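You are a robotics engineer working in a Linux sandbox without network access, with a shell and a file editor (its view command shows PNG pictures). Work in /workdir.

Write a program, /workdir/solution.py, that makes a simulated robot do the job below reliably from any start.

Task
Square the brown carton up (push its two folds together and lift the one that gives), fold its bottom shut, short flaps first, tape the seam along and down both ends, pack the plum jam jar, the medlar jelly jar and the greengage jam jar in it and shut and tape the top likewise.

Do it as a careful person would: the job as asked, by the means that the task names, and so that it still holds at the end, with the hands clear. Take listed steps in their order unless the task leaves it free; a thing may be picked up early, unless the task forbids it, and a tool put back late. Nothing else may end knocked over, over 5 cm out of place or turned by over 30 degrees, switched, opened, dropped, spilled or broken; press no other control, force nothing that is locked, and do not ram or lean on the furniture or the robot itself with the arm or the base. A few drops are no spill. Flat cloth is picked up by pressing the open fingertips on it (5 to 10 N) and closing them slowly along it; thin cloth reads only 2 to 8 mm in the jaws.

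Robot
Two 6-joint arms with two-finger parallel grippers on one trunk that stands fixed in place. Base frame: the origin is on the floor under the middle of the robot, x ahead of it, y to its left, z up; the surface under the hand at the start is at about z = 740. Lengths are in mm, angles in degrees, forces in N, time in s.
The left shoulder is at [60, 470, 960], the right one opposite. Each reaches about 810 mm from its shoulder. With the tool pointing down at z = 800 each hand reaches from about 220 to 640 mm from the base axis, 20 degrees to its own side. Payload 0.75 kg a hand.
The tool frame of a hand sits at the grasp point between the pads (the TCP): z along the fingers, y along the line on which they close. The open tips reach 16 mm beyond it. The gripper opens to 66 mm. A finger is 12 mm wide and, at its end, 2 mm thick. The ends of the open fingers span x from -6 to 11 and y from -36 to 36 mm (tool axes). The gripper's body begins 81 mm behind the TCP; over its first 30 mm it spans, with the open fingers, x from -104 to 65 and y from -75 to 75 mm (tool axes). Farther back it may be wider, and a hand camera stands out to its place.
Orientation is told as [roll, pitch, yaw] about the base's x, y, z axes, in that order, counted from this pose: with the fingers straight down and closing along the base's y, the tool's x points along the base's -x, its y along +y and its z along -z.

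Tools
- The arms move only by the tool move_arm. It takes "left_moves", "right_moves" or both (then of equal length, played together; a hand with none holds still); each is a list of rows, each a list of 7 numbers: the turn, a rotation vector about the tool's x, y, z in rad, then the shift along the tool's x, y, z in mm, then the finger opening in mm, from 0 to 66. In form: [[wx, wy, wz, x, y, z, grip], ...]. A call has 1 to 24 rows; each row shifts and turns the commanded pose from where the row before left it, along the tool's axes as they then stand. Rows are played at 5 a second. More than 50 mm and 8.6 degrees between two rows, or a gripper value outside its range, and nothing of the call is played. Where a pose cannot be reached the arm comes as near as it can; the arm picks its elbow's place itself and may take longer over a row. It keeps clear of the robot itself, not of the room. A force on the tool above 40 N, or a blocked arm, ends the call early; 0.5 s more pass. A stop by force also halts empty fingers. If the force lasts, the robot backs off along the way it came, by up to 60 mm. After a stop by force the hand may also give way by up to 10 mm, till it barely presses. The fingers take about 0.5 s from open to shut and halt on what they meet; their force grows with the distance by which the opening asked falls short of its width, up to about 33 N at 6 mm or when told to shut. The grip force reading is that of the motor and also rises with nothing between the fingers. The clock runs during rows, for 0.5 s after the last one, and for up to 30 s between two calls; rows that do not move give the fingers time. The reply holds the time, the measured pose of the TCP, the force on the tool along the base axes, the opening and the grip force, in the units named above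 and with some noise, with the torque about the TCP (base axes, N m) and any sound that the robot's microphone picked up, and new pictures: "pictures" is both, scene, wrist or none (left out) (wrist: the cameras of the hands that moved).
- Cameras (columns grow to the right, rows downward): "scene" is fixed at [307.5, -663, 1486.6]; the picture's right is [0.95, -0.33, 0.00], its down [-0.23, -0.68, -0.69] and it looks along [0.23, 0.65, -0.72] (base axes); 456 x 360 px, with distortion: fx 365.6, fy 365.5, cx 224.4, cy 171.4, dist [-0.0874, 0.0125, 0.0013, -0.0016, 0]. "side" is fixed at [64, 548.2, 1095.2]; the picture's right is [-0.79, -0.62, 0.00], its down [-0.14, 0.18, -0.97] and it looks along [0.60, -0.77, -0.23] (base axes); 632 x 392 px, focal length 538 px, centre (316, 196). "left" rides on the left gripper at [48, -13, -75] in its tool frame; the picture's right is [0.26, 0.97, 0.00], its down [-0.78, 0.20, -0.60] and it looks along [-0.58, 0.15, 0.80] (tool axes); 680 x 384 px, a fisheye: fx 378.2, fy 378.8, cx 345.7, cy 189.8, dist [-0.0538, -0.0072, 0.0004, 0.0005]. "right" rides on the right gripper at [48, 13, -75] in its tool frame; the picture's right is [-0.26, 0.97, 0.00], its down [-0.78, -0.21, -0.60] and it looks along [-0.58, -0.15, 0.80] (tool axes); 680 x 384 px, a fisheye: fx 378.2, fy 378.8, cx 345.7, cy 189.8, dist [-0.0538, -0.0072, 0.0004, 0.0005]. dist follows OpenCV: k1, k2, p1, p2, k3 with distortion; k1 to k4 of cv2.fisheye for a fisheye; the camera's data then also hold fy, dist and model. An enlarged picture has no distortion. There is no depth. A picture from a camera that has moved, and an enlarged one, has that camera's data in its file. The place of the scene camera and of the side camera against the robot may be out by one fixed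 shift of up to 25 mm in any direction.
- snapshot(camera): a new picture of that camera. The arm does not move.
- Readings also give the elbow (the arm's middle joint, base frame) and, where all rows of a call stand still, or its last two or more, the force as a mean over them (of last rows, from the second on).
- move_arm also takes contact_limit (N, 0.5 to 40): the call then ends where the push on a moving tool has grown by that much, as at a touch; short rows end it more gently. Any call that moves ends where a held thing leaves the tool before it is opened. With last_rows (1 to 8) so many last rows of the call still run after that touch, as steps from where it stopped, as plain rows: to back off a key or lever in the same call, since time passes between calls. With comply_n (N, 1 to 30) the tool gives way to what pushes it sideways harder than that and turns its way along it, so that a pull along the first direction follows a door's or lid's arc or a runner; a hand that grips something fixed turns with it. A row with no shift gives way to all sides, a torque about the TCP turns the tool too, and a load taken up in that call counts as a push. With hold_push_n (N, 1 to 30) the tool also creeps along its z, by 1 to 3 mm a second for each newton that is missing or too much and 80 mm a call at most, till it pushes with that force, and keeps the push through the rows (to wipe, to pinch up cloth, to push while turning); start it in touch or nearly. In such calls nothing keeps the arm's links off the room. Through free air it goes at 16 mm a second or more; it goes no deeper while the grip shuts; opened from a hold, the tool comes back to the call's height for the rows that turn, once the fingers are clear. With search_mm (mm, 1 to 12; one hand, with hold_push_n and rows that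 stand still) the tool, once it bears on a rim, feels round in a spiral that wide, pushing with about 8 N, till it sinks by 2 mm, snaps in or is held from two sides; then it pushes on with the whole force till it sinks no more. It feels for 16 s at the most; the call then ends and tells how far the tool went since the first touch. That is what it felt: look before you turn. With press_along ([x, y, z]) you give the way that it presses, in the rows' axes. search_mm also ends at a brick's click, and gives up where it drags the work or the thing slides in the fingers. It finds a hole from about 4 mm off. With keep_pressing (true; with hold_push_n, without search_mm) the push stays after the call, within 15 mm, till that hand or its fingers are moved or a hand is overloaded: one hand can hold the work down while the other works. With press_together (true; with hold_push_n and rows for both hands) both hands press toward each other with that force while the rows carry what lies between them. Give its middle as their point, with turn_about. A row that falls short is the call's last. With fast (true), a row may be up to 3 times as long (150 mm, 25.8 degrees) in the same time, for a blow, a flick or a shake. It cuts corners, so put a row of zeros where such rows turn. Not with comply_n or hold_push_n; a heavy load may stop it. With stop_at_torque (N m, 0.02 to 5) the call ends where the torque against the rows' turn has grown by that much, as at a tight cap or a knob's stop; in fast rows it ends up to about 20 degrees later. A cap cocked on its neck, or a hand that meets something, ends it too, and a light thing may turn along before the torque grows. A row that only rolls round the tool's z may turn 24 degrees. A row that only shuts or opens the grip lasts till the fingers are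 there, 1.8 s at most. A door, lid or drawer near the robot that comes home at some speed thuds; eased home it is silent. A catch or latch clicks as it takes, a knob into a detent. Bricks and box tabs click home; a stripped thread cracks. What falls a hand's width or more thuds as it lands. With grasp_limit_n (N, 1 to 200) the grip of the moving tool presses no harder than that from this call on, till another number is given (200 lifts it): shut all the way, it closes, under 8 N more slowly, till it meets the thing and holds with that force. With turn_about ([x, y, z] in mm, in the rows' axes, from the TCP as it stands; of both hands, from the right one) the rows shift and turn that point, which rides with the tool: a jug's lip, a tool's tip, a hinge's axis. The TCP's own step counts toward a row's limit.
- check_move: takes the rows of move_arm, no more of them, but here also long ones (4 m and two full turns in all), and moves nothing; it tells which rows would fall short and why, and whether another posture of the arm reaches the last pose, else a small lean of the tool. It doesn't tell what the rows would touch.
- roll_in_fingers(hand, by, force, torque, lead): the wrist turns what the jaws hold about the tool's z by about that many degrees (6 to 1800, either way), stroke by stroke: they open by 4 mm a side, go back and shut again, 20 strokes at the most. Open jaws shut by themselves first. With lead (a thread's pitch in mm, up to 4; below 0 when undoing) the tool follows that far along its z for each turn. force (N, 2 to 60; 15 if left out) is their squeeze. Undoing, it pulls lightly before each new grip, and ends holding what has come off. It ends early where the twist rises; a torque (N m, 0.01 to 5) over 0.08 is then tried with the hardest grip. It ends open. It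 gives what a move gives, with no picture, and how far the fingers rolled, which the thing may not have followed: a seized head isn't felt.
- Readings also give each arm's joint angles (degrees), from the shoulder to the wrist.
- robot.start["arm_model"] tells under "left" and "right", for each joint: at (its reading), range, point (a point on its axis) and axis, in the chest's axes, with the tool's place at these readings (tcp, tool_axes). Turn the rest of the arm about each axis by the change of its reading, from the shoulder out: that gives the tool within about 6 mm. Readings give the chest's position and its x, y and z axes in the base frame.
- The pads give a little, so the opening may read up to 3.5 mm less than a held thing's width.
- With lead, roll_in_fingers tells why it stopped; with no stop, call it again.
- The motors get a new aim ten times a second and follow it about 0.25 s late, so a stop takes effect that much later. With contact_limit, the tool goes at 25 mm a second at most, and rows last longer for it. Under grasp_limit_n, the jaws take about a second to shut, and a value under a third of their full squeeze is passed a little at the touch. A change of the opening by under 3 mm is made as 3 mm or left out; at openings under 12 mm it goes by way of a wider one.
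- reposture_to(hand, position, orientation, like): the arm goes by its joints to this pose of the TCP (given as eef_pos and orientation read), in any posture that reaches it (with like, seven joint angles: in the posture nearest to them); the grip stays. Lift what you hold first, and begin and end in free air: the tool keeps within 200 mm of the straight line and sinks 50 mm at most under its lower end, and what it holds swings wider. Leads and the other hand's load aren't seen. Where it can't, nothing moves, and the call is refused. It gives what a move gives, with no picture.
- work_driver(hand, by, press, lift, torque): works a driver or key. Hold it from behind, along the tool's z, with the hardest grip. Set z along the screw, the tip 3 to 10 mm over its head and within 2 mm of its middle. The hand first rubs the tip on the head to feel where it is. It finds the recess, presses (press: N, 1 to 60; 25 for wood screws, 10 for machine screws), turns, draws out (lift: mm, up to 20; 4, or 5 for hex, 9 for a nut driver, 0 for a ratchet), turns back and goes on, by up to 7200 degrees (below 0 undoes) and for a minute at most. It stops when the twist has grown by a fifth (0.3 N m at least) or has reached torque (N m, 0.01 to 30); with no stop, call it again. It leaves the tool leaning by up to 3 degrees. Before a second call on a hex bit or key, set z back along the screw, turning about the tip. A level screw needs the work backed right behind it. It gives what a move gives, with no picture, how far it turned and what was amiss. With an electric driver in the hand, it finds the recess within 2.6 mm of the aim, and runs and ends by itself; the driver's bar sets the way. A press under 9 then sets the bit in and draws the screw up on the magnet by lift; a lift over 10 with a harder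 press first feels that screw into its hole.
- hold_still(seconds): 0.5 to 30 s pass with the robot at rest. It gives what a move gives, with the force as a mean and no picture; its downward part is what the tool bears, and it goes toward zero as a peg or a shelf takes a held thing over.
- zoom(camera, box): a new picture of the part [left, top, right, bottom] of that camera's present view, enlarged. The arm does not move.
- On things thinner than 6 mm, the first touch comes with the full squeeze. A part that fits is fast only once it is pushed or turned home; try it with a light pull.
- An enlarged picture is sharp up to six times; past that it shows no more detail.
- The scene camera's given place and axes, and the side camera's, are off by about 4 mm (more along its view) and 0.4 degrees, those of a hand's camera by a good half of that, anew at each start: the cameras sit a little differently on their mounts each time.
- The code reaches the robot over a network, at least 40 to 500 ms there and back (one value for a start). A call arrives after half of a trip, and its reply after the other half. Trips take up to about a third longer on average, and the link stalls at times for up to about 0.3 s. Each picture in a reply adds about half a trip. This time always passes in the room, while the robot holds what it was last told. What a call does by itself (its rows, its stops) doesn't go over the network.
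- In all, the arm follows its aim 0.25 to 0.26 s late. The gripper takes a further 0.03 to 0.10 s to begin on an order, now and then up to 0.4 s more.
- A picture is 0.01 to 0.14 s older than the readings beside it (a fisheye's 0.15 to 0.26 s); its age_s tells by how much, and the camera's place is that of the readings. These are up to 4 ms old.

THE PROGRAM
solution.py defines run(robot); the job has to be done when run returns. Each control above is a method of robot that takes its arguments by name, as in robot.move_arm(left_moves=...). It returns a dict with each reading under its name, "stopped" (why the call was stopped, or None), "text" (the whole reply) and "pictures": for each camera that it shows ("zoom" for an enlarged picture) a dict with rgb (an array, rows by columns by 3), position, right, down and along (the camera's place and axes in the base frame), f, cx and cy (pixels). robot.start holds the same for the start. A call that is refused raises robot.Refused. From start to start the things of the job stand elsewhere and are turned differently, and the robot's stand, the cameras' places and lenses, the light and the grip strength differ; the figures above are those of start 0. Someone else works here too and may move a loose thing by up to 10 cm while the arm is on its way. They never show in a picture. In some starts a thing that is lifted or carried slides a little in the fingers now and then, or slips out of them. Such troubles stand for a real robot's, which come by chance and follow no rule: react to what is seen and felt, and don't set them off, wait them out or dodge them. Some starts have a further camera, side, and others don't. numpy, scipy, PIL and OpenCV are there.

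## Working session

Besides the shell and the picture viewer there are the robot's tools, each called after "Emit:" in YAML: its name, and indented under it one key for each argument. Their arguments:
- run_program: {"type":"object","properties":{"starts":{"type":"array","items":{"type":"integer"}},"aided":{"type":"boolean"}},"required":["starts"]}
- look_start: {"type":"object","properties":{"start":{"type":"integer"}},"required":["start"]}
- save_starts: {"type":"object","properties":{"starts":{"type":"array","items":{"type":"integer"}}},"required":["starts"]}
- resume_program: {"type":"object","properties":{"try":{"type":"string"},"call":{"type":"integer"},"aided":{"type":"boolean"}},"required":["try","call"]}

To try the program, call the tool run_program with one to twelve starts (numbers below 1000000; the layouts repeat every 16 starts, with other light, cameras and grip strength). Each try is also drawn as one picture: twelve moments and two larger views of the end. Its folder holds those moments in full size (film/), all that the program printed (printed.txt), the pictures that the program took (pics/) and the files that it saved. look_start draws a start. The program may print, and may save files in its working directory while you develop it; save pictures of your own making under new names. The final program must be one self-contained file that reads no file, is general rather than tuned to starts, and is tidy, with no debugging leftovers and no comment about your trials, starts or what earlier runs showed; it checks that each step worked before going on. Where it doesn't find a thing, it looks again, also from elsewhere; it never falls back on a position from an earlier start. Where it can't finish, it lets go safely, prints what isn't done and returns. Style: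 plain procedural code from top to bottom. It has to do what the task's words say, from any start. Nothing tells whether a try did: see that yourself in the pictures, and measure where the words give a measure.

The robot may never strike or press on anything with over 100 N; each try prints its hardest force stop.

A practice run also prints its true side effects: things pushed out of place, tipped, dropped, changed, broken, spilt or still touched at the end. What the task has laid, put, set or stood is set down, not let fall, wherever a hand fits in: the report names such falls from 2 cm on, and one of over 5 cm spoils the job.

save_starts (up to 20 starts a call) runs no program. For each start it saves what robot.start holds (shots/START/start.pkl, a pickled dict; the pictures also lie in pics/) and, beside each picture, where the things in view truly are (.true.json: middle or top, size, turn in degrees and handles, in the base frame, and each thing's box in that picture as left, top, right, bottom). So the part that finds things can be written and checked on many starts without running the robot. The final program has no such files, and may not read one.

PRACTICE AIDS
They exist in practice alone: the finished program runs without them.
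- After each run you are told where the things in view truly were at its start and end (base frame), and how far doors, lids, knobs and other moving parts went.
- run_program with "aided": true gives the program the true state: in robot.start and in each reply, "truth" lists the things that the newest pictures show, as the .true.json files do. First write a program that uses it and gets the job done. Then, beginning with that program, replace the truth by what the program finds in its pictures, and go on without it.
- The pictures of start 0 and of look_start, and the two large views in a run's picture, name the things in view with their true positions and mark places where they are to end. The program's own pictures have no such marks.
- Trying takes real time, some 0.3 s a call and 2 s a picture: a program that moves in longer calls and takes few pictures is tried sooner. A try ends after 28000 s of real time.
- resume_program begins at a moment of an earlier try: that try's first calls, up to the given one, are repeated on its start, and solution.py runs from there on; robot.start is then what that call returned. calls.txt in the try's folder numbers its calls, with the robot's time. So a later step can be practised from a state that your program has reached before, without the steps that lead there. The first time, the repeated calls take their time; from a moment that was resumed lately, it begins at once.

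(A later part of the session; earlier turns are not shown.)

```bash
cd /workdir; ls; ls src dev; wc -l src/* dev/*.py
```

```text
dev
pics
runs
shots
solution.py
src
start0
v
dev:
e1.py
e10.py
e11.py
e12.py
e13.py
e14.py
e15.py
e16.py
e17.py
e2.py
e3.py
e4.py
e5.py
e6.py
e6b.py
e7.py
e8.py
e9.py
fake.py
h.py
last.sh
lib.py
lib0.py
mk.py
mont.py
off.py
ortho.py
show.sh
vis.py
x1.py
x10.py
x11.py
x12.py
x13.py
x14.py
x15.py
x16.py
x2.py
x3.py
x4.py
x5.py
x6.py
x7.py
x8.py
x9.py
xb.py
xg.py
xr.py

src:
a_base.py
b_motion.py
c_vision.py
d_looking.py
   202 src/a_base.py
   268 src/b_motion.py
   312 src/c_vision.py
    66 src/d_looking.py
    18 dev/e1.py
    18 dev/e10.py
    23 dev/e11.py
    15 dev/e12.py
    22 dev/e13.py
    23 dev/e14.py
    36 dev/e15.py
    27 dev/e16.py
    41 dev/e17.py
    25 dev/e2.py
    19 dev/e3.py
    15 dev/e4.py
     6 dev/e5.py
     4 dev/e6.py
     8 dev/e6b.py
    17 dev/e7.py
    24 dev/e8.py
    18 dev/e9.py
    35 dev/fake.py
    63 dev/h.py
    11 dev/lib.py
   299 dev/lib0.py
     8 dev/mk.py
    11 dev/mont.py
    16 dev/off.py
    14 dev/ortho.py
    78 dev/vis.py
    11 dev/x1.py
     8 dev/x10.py
    11 dev/x11.py
    13 dev/x12.py
     6 dev/x13.py
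    22 dev/x14.py
    27 dev/x15.py
    13 dev/x16.py
    23 dev/x2.py
    10 dev/x3.py
    35 dev/x4.py
    25 dev/x5.py
    24 dev/x6.py
    19 dev/x7.py
    25 dev/x8.py
    14 dev/x9.py
    11 dev/xb.py
    43 dev/xg.py
    22 dev/xr.py
  2104 total
```

```bash
cd /workdir; cat src/a_base.py src/b_motion.py
```

```text
"""Sets up the brown carton, tapes its bottom, packs the three jars and tapes its top.

Lengths are in mm and angles in degrees. A pose is (p, R): the point midway between the
fingertips and the tool's axes as columns, both in the room as the calibrated arms see it.
"""
from types import SimpleNamespace

import cv2
import numpy as np
from scipy.optimize import least_squares
from scipy.spatial import ConvexHull
from scipy.spatial.transform import Rotation

X, Y, Z = np.eye(3)
HANDS = ("left", "right")
OTHER = {"left": "right", "right": "left"}
SIDE = {"left": 1, "right": -1}
TABLE = 740.0

# What the program knows as it goes: the robot, its last reply, the calibration, the things.
S = SimpleNamespace()


class Trouble(Exception):
    """A step did not work."""


# ---------------------------------------------------------------- geometry

CROSS = np.cross(np.eye(3), np.eye(3)[:, None]).reshape(3, 9)


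def vec(*values):
    return np.array(values, float)


def norm(v):
    return np.sqrt(np.square(v).sum(-1))


def unit(v):
    return v / norm(v)[..., None]


def level(v):
    return v * vec(1, 1, 0)


def sin(a):
    return np.sin(np.radians(a))


def cos(a):
    return np.cos(np.radians(a))


def azimuth(v):
    return np.degrees(np.arctan2(v[1], v[0]))


def wrap(a, period=360):
    return (a + period / 2) % period - period / 2


def turn(w):
    """The rotation matrices of rotation vectors in degrees."""
    angle = norm(w)[..., None, None] + 1e-12
    K = (w @ CROSS).reshape(w.shape[:-1] + (3, 3)) / angle
    return np.eye(3) + sin(angle) * K + (1 - cos(angle)) * K @ K


def turn_of(R):
    return Rotation.from_matrix(R).as_rotvec(degrees=True)


def heading(a):
    return vec(cos(a), sin(a), 0)


def tool_axes(z, x):
    """The tool's axes with the fingers along z and the camera as nearly toward x as can be."""
    z = unit(z)
    x = unit(x - z * (x @ z))
    return np.column_stack([x, np.cross(z, x), z])


def leaning(toward, tilt, camera):
    """The tool's axes, leaning by tilt from upright so that the hand lies toward a level direction."""
    return tool_axes(-toward * sin(tilt) - Z * cos(tilt), camera)


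def moved(pose, shift):
    return pose[0] + shift, pose[1]


def between(a, b, share):
    return a[0] + (b[0] - a[0]) * share, turn(turn_of(b[1] @ a[1].T) * share) @ a[1]


def block_distance(points, block):
    """Signed distances of points from a block, given as (middle, axes, half sizes)."""
    middle, axes, half = block
    d = np.abs((points - middle) @ axes) - half
    return norm(np.maximum(d, 0)) + np.minimum(d.max(-1), 0)


# ---------------------------------------------------------------- the arms' model

SHOULDER = {"left": vec(60, 470, 960), "right": vec(60, -470, 960)}
UPPER_ARM, FOREARM, WRIST_TO_TCP, TCP_TO_TIP = vec(60, 0, 300), 300.0, 199.8, vec(2.5, 0, 16)
JOINT_LOW, JOINT_HIGH = vec(-175, -104, 20, -175, -105, -175), vec(175, 70, 178, 175, 126, 175)
TOOL_DOWN = np.diag([-1., 1., -1.])
DECK = (vec(-110, 0, 803), np.eye(3), vec(300, 700, 30))

# Balls (x, y, z from the tips in tool axes, radius) that fill a finger and the rest of the hand.
FINGER_BALLS = np.array([(3, 1, -3, 3), (-3, 1, -3, 3), (0, 4, -14, 7), (8, 8, -30, 8), (-8, 8, -30, 8),
                         (15, 12, -48, 10), (-15, 12, -48, 10), (16, 15, -70, 13), (-16, 15, -70, 13)], float)
HAND_BALLS = np.array([(-2, y, -106, 23) for y in (-55, -20, 20, 55)] + [
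    (-89, -8, -133, 27), (-89, 8, -133, 27), (-47, 0, -128, 20), (-2, 0, -146, 36), (-2, 0, -186, 34),
    (-2, 0, -216, 36), (52, 13, -94, 14), (33, 13, -98, 9)], float)


def links(hand, q):
    """TCP, tool axes, elbow and wrist of an ideal arm at joint angles q, or at each row of them."""
    q1, q2, q3, q4, q5, q6 = np.moveaxis(q, -1, 0)[..., None]
    s = -SIDE[hand]
    R = turn(Z * s * q1)
    elbow = SHOULDER[hand] + R @ turn(Y * q2) @ UPPER_ARM
    R = R @ turn(Y * (q2 + q3 - 90))
    wrist = elbow + R[..., 0] * FOREARM
    R = R @ turn(X * s * q4) @ turn(Y * q5) @ turn(X * s * q6) @ turn(Y * 90)
    return wrist + R[..., 2] * WRIST_TO_TCP, R, elbow, wrist


def ideal_joints(hand, tcp, R, flip):
    """Joint angles of an ideal arm for a pose, and the mm by which it is too short. flip: sign of joint 5."""
    s = -SIDE[hand]
    w = tcp - R[:, 2] * WRIST_TO_TCP - SHOULDER[hand]
    a, b = norm(UPPER_ARM), FOREARM
    d = np.clip(norm(w), 30, a + b - 1)
    crank = np.degrees(np.arctan2(UPPER_ARM[0], UPPER_ARM[2]))
    q2 = np.degrees(np.arctan2(norm(w[:2]), w[2]) - np.arccos((a * a + d * d - b * b) / (2 * a * d))) - crank
    q3 = 180 - np.degrees(np.arccos((a * a + b * b - d * d) / (2 * a * b))) + crank
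    M = (turn(Z * azimuth(w)) @ turn(Y * (q2 + q3 - 90))).T @ R @ turn(Y * -90)
    q5 = flip * np.degrees(np.arccos(np.clip(M[0, 0], -1, 1)))
    q4, q6 = azimuth(flip * vec(-M[2, 0], M[1, 0])), azimuth(flip * vec(M[0, 2], M[0, 1]))
    return vec(s * azimuth(w), q2, q3, s * q4, q5, s * q6), norm(w) - d


def true_pose(hand, q, errors=None):
    """Where the fingertips are at joint readings q.

    An arm's errors are three rows: joint offsets, the shift and turn of its base, those of its camera.
    """
    errors = S.errors[hand] if errors is None else errors
    tcp, R = links(hand, q + errors[0])[:2]
    W = turn(errors[1, 3:])
    return SHOULDER[hand] + (tcp + R @ TCP_TO_TIP - SHOULDER[hand]) @ W.T + errors[1, :3], W @ R


def joints_for(hand, pose, flip):
    """Joint readings that put the fingertips at a pose, and the room left to the nearest limit."""
    errors = S.errors[hand]
    W = turn(errors[1, 3:]).T
    tcp = SHOULDER[hand] + W @ (pose[0] - pose[1] @ TCP_TO_TIP - errors[1, :3] - SHOULDER[hand])
    q, short = ideal_joints(hand, tcp, W @ pose[1], flip)
    q = q - errors[0]
    return q, min((q - JOINT_LOW).min(), (JOINT_HIGH - q).min(), flip * q[4] - 3) - abs(short)


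def flip_of(q):
    return 1 if q[4] >= 0 else -1


def carried(balls, pose):
    """Balls given in tool axes, in the room."""
    centres = balls[:, :3] @ np.swapaxes(pose[1], -1, -2) + pose[0][..., None, :]
    return np.concatenate([centres, np.broadcast_to(balls[:, 3:], centres.shape[:-1] + (1,))], -1)


def hand_balls(hand, opening):
    finger = FINGER_BALLS + vec(0, opening / 2, 0, 0)
    return np.vstack([finger, finger * vec(1, -1, 1, 1), HAND_BALLS * vec(1, -SIDE[hand], 1, 1)])


def arm_balls(hand, q, opening):
    """Balls that fill the fingers, the hand, the arm and what it carries."""
    _, _, elbow, wrist = links(hand, q + S.errors[hand][0])
    arm = [wrist + (elbow - wrist) * t for t in np.linspace(.12, 1, 7)]
    arm = np.stack(arm + [elbow + (SHOULDER[hand] - elbow) * t for t in (.2, .4, .6)], -2)
    pose = true_pose(hand, q)
    return np.concatenate([carried(hand_balls(hand, opening), pose), np.insert(arm, 3, 34, -1),
                           carried(S.load[hand], pose)], -2)


def ball_gap(a, b):
    return (norm(a[..., None, :3] - b[..., None, :, :3]) - a[..., None, 3] - b[..., None, :, 3]).min((-1, -2))


def block_gap(balls, blocks):
    return np.min([(block_distance(balls[..., :3], b) - balls[..., 3]).min(-1) for b in blocks], 0)


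# ---------------------------------------------------------------- readings

def read_pose(reply, hand):
    """The TCP's pose as the motors tell it."""
    R = Rotation.from_euler("xyz", reply[hand + "_orientation"], degrees=True).as_matrix() @ TOOL_DOWN
    return np.array(reply[hand + "_eef_pos"], float), R


def read_joints(reply, hand):
    coarse = np.delete(np.array(reply[hand + "_joint angles"], float), 2)
    fine = ideal_joints(hand, *read_pose(reply, hand), flip_of(coarse))[0]
    return np.r_[np.clip(fine[:3], coarse[:3] - .05, coarse[:3] + .05), coarse[3:]]


def take(reply):
    S.reply = reply
    S.joints = {hand: read_joints(reply, hand) for hand in HANDS}
    return reply


def where(hand):
    return true_pose(hand, S.joints[hand])


def aimed(hand):
    return true_pose(hand, S.aim[hand])


def lag(hand):
    """How far the fingertips are from where they are told to be."""
    return where(hand)[0] - aimed(hand)[0]


def width(hand):
    return S.reply[hand + "_gripper_width"]


def wait(seconds):
    take(S.robot.hold_still(seconds=seconds))


# ---------------------------------------------------------------- moving

JOINT_FRICTION, JOINT_STIFFNESS = vec(.1, .55, .45, .28, .22, .17), vec(1.25, 4.6, 4, 1.2, 1.2, .2)
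STILL = np.zeros(3)


def strain(hand, q, force, point):
    """How far the joints must be ordered on to exert a force at a point given in tool axes."""
    p, R = true_pose(hand, q + np.eye(7, 6) * .1)
    places = p + R @ point
    return (places[:6] - places[6]) @ force / np.radians(.1) / 1000 / JOINT_STIFFNESS


def command_for(hand, q):
    """The order that brings the joints to q in spite of their friction, their sag and what they bear."""
    S.lead[hand] = np.clip(S.lead[hand] + (q - S.aim[hand]) / .2, -1, 1)
    S.aim[hand] = q
    sag = vec(0, .7 * sin(q[1] + 11) + .9 * sin(q[1] + q[2]) - .35, .45 * sin(q[1] + q[2]), 0, 0, 0)
    if S.weight[hand]:
        sag -= strain(hand, q, Z * S.weight[hand], S.load[hand][:, :3].mean(0))
    return q + S.lead[hand] * JOINT_FRICTION + S.trim[hand] - sag + strain(hand, q, S.push[hand], S.point[hand])


def start_afresh(hand):
    """Takes the place where the arm stands as its aim."""
    S.aim[hand], S.command[hand] = S.joints[hand], links(hand, S.joints[hand])[:2]
    S.lead[hand], S.trim[hand], S.push[hand], S.unsure[hand] = np.zeros(6), np.zeros(6), STILL, True


def reposture(hand, q):
    tcp, R = links(hand, q)[:2]
    angles = Rotation.from_matrix(R @ TOOL_DOWN).as_euler("xyz", degrees=True)
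    take(S.robot.reposture_to(hand=hand, position=tcp.tolist(), orientation=angles.tolist(), like=np.insert(q, 2, 0).tolist()))
    S.aim[hand], S.command[hand], S.unsure[hand] = q, (tcp, R), False


def play(track, **options):
    """Plays a track: for each row, by hand, joint angles, an opening and a push. Tells whether it ran to its end."""
    rows = {hand: [] for hand in track[0]}
    for step in track:
        old = dict(S.command)
        for hand, (q, S.opening[hand], S.push[hand]) in step.items():
            S.command[hand] = links(hand, command_for(hand, q))[:2]
        parts = int(max(max(norm(S.command[h][0] - old[h][0]) / 49, norm(turn_of(S.command[h][1] @ old[h][1].T)) / 8.4)
                        for h in step)) + 1
        for hand in step:
            poses = [between(old[hand], S.command[hand], k / parts) for k in range(parts + 1)]
            rows[hand] += [[*np.radians(turn_of(a[1].T @ b[1])).tolist(), *((b[0] - a[0]) @ a[1]).tolist(), float(S.opening[hand])]
                           for a, b in zip(poses, poses[1:])]
    count = len(next(iter(rows.values())))
    for part in np.array_split(np.arange(count), (count + 23) // 24):
        reply = take(S.robot.move_arm(**{h + "_moves": [r[i] for i in part] for h, r in rows.items()}, **options))
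        if reply["stopped"] or "out of reach" in reply["text"]:
            note("STOP", reply["stopped"] or [t for t in reply["text"].split("\n") if "out of reach" in t])  #D
            for hand in HANDS if reply["stopped"] else rows:
                start_afresh(hand)
            return False
    return True


def goal(hand, pose=None, opening=None, push=None):
    """A waypoint: a hand's pose, opening and the force that it exerts. What is left out stays."""
    return {hand: (pose, opening, push)}


def glide(*waypoints, speed=20, spin=5, **options):
    """Moves the fingertips along straight lines. speed and spin are the most mm and degrees of a row."""
    hands = [h for h in HANDS if any(h in w for w in waypoints)]
    now, track = {h: (aimed(h), S.opening[h], S.push[h]) for h in hands}, []
    for waypoint in waypoints:
        then = {h: [old if new is None else new for old, new in zip(now[h], waypoint.get(h, now[h]))] for h in hands}
        count = int(max(max(norm(then[h][0][0] - now[h][0][0]) / speed, norm(then[h][2] - now[h][2]) / 2.5,
                            norm(turn_of(then[h][0][1] @ now[h][0][1].T)) / spin) for h in hands) + .99)
        for share in np.linspace(0, 1, max(count, 1) + 1)[1:]:
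            found = {h: joints_for(h, between(now[h][0], then[h][0], share), flip_of(S.aim[h])) for h in hands}
            last = {h: track[-1][h][0] if track else S.aim[h] for h in hands}
            if any(room < 0 or np.abs(q - last[h]).max() > 90 for h, (q, room) in found.items()):
                note("REACH", found)  #D
                raise Trouble("a move is out of the arm's reach")
            track.append({h: (found[h][0], then[h][1], now[h][2] + (then[h][2] - now[h][2]) * share) for h in hands})
        now = then
    return play(track, **options)


def go(hand, *poses, **options):
    return glide(*[goal(hand, pose) for pose in poses], **options)


def shift(hand, by, **options):
    return go(hand, moved(aimed(hand), by), **options)


def grip(hand, opening, **options):
    return glide(*[goal(hand, opening=opening)] * 2, **options)


def correct(hand, most, gain=.9, way=None):
    """Trims a hand's orders by what it falls short of its aim, but not the way it pushes. Returns that, in mm."""
    p, R = where(hand)
    way = S.push[hand] / (norm(S.push[hand]) + 1e-9) if way is None else way
    off = lag(hand) + (R - aimed(hand)[1]) @ S.point[hand]
    short = S.aim[hand] - joints_for(hand, (p - way * (off @ way), R), flip_of(S.aim[hand]))[0]
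    off = norm(off - way * (off @ way))
    if off > 1.5:
        S.trim[hand] = np.clip(S.trim[hand] + short * gain, -most, most)
        S.lead[hand] = np.clip(S.lead[hand] + short / .1, -1, 1)
    return off


def settle(*hands, most=2):
    """Trims the orders, by at most so many degrees, till the hands stand where they are aimed."""
    for _ in range(3):
        off = [goal(h) for h in hands if correct(h, most) > 1.5]
        if not off:
            return
        glide(*[dict(item for waypoint in off for item in waypoint.items())] * 2)


def force_through(*waypoints, **options):
    """Moves along waypoints against a load, trimming the orders at each."""
    for waypoint in waypoints:
        if not glide(waypoint, **options):
            return False
        for hand in waypoint:
            correct(hand, vec(7, 3, 3, 4, 6, 4), .7)
    return True


# ---------------------------------------------------------------- finding a way

FIXED = [DECK, (vec(0, 0, TABLE - 50), np.eye(3), vec(2000, 2000, 50)), (vec(-220, 0, 1200), np.eye(3), vec(110, 150, 400))] + [
    (p - Z * 60, np.eye(3), vec(60, 80, 80)) for p in SHOULDER.values()]
PACE = vec(6, 5, 6, 9, 8, 12)
REST = vec(10, -25, 85, 0, 95, 10)


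def obstacles(*but):
    return FIXED + [block for name, blocks in S.things.items() if name not in but for block in blocks]


def clearance(hand, q, opening, blocks, other=None):
    """The gap between an arm at q and the blocks or the other arm."""
    balls = arm_balls(hand, q, opening)
    other = arm_balls(OTHER[hand], S.aim[OTHER[hand]], S.opening[OTHER[hand]]) if other is None else other
    return np.minimum(block_gap(balls, blocks), ball_gap(balls, other) - 12)


def joint_line(a, b, pace=PACE):
    return np.linspace(a, b, int(np.abs((b - a) / pace).max()) + 2)[1:]


def find_way(hand, goal, opening):
    """Corners of a free path of the joints, found by growing two random trees toward each other."""
    blocks, start = obstacles(), S.aim[hand]
    ends = np.array([start, goal])
    snug = np.minimum(clearance(hand, ends, opening, blocks), 22) - 2

    def free(a, b):
        q = joint_line(a, b, PACE / 4)
        away = np.abs((q[:, None] - ends) / PACE).max(-1)
        return (clearance(hand, q, opening, blocks) > np.minimum((snug + 4 * away).min(1), 20)).all()

    trees, random = [[[start]], [[goal]]], np.random.default_rng(1)
    way = [start, goal] if free(start, goal) else None
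    for attempt in range(1500):
        if way:
            break
        mine, theirs = trees[attempt % 2], trees[1 - attempt % 2]
        middle = start + (goal - start) * random.random()
        target = middle + (REST - middle) * random.random() * vec(1, 1, 1, .3, .3, .3) + random.normal(size=6) * PACE * 3
        branch = min(mine, key=lambda b: norm((b[-1] - target) / PACE))
        new = joint_line(branch[-1], np.clip(target, JOINT_LOW + 4, JOINT_HIGH - 4), PACE * random.uniform(1, 6))[0]
        if abs(new[4]) > 12 and free(branch[-1], new):
            mine.append(branch + [new])
            other = min(theirs, key=lambda b: norm((b[-1] - new) / PACE))
            if free(new, other[-1]):
                way = (mine[-1] + other[::-1])[::1 if attempt % 2 == 0 else -1]
    if not way:
        raise Trouble("no free way for the %s arm" % hand)
    corners = [0]
    while corners[-1] < len(way) - 1:
        here = corners[-1]
        corners.append(next(k for k in range(len(way) - 1, here, -1) if k == here + 1 or free(way[here], way[k])))
    return [way[k] for k in corners]


def travel(hand, q, opening=None, pace=1.0):
    """Takes an arm through free air to joint angles q."""
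    opening = S.opening[hand] if opening is None else opening
    for _ in range(2):
        if S.unsure[hand]:
            reposture(hand, S.joints[hand])
        S.trim[hand] = np.zeros(6)
        corners = find_way(hand, q, max(opening, S.opening[hand]))
        steps = np.vstack([joint_line(a, b, PACE * pace) for a, b in zip(corners, corners[1:])])
        steps = steps[np.abs(steps[:, 4]) > min(6, abs(q[4]) - .1)]
        flips = np.flatnonzero(np.diff(np.sign(np.r_[S.aim[hand][4], steps[:, 4]])))
        for k, part in enumerate(np.split(steps, flips)):
            if k:
                reposture(hand, part[0])
            if len(part) and not play([{hand: (step, opening, STILL)} for step in part]):
                break
        else:
            return
    raise Trouble("the %s arm was stopped on its way" % hand)


def posture(hand, ways, opening=66, but=(), other=None):
    """Of several ways, each a list of poses, the one that the arm follows with most room.

    Returns its number and the joint angles at its first pose.
    """
    best, blocks = (-1e9, None, None), [b for b in obstacles(*but) if b is not FIXED[1]]
    for number, poses in enumerate(ways):
        for flip in (1, -1):
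            q, room = map(np.array, zip(*[joints_for(hand, pose, flip) for pose in poses]))
            if room.min() < 1 or np.abs(np.diff(q, axis=0)).max(initial=0) > 100:
                continue
            gap = clearance(hand, q, opening, blocks, other).min()
            score = min(room.min(), 15) + 2 * min(gap, 12) - .01 * np.abs(q[0] - S.aim[hand]).sum()
            best = max(best, (score, number, q[0]), key=lambda b: b[0])
    if best[1] is None:
        raise Trouble("the %s arm cannot reach" % hand)
    note("posture", hand, *best)  #D
    return best[1:]
```

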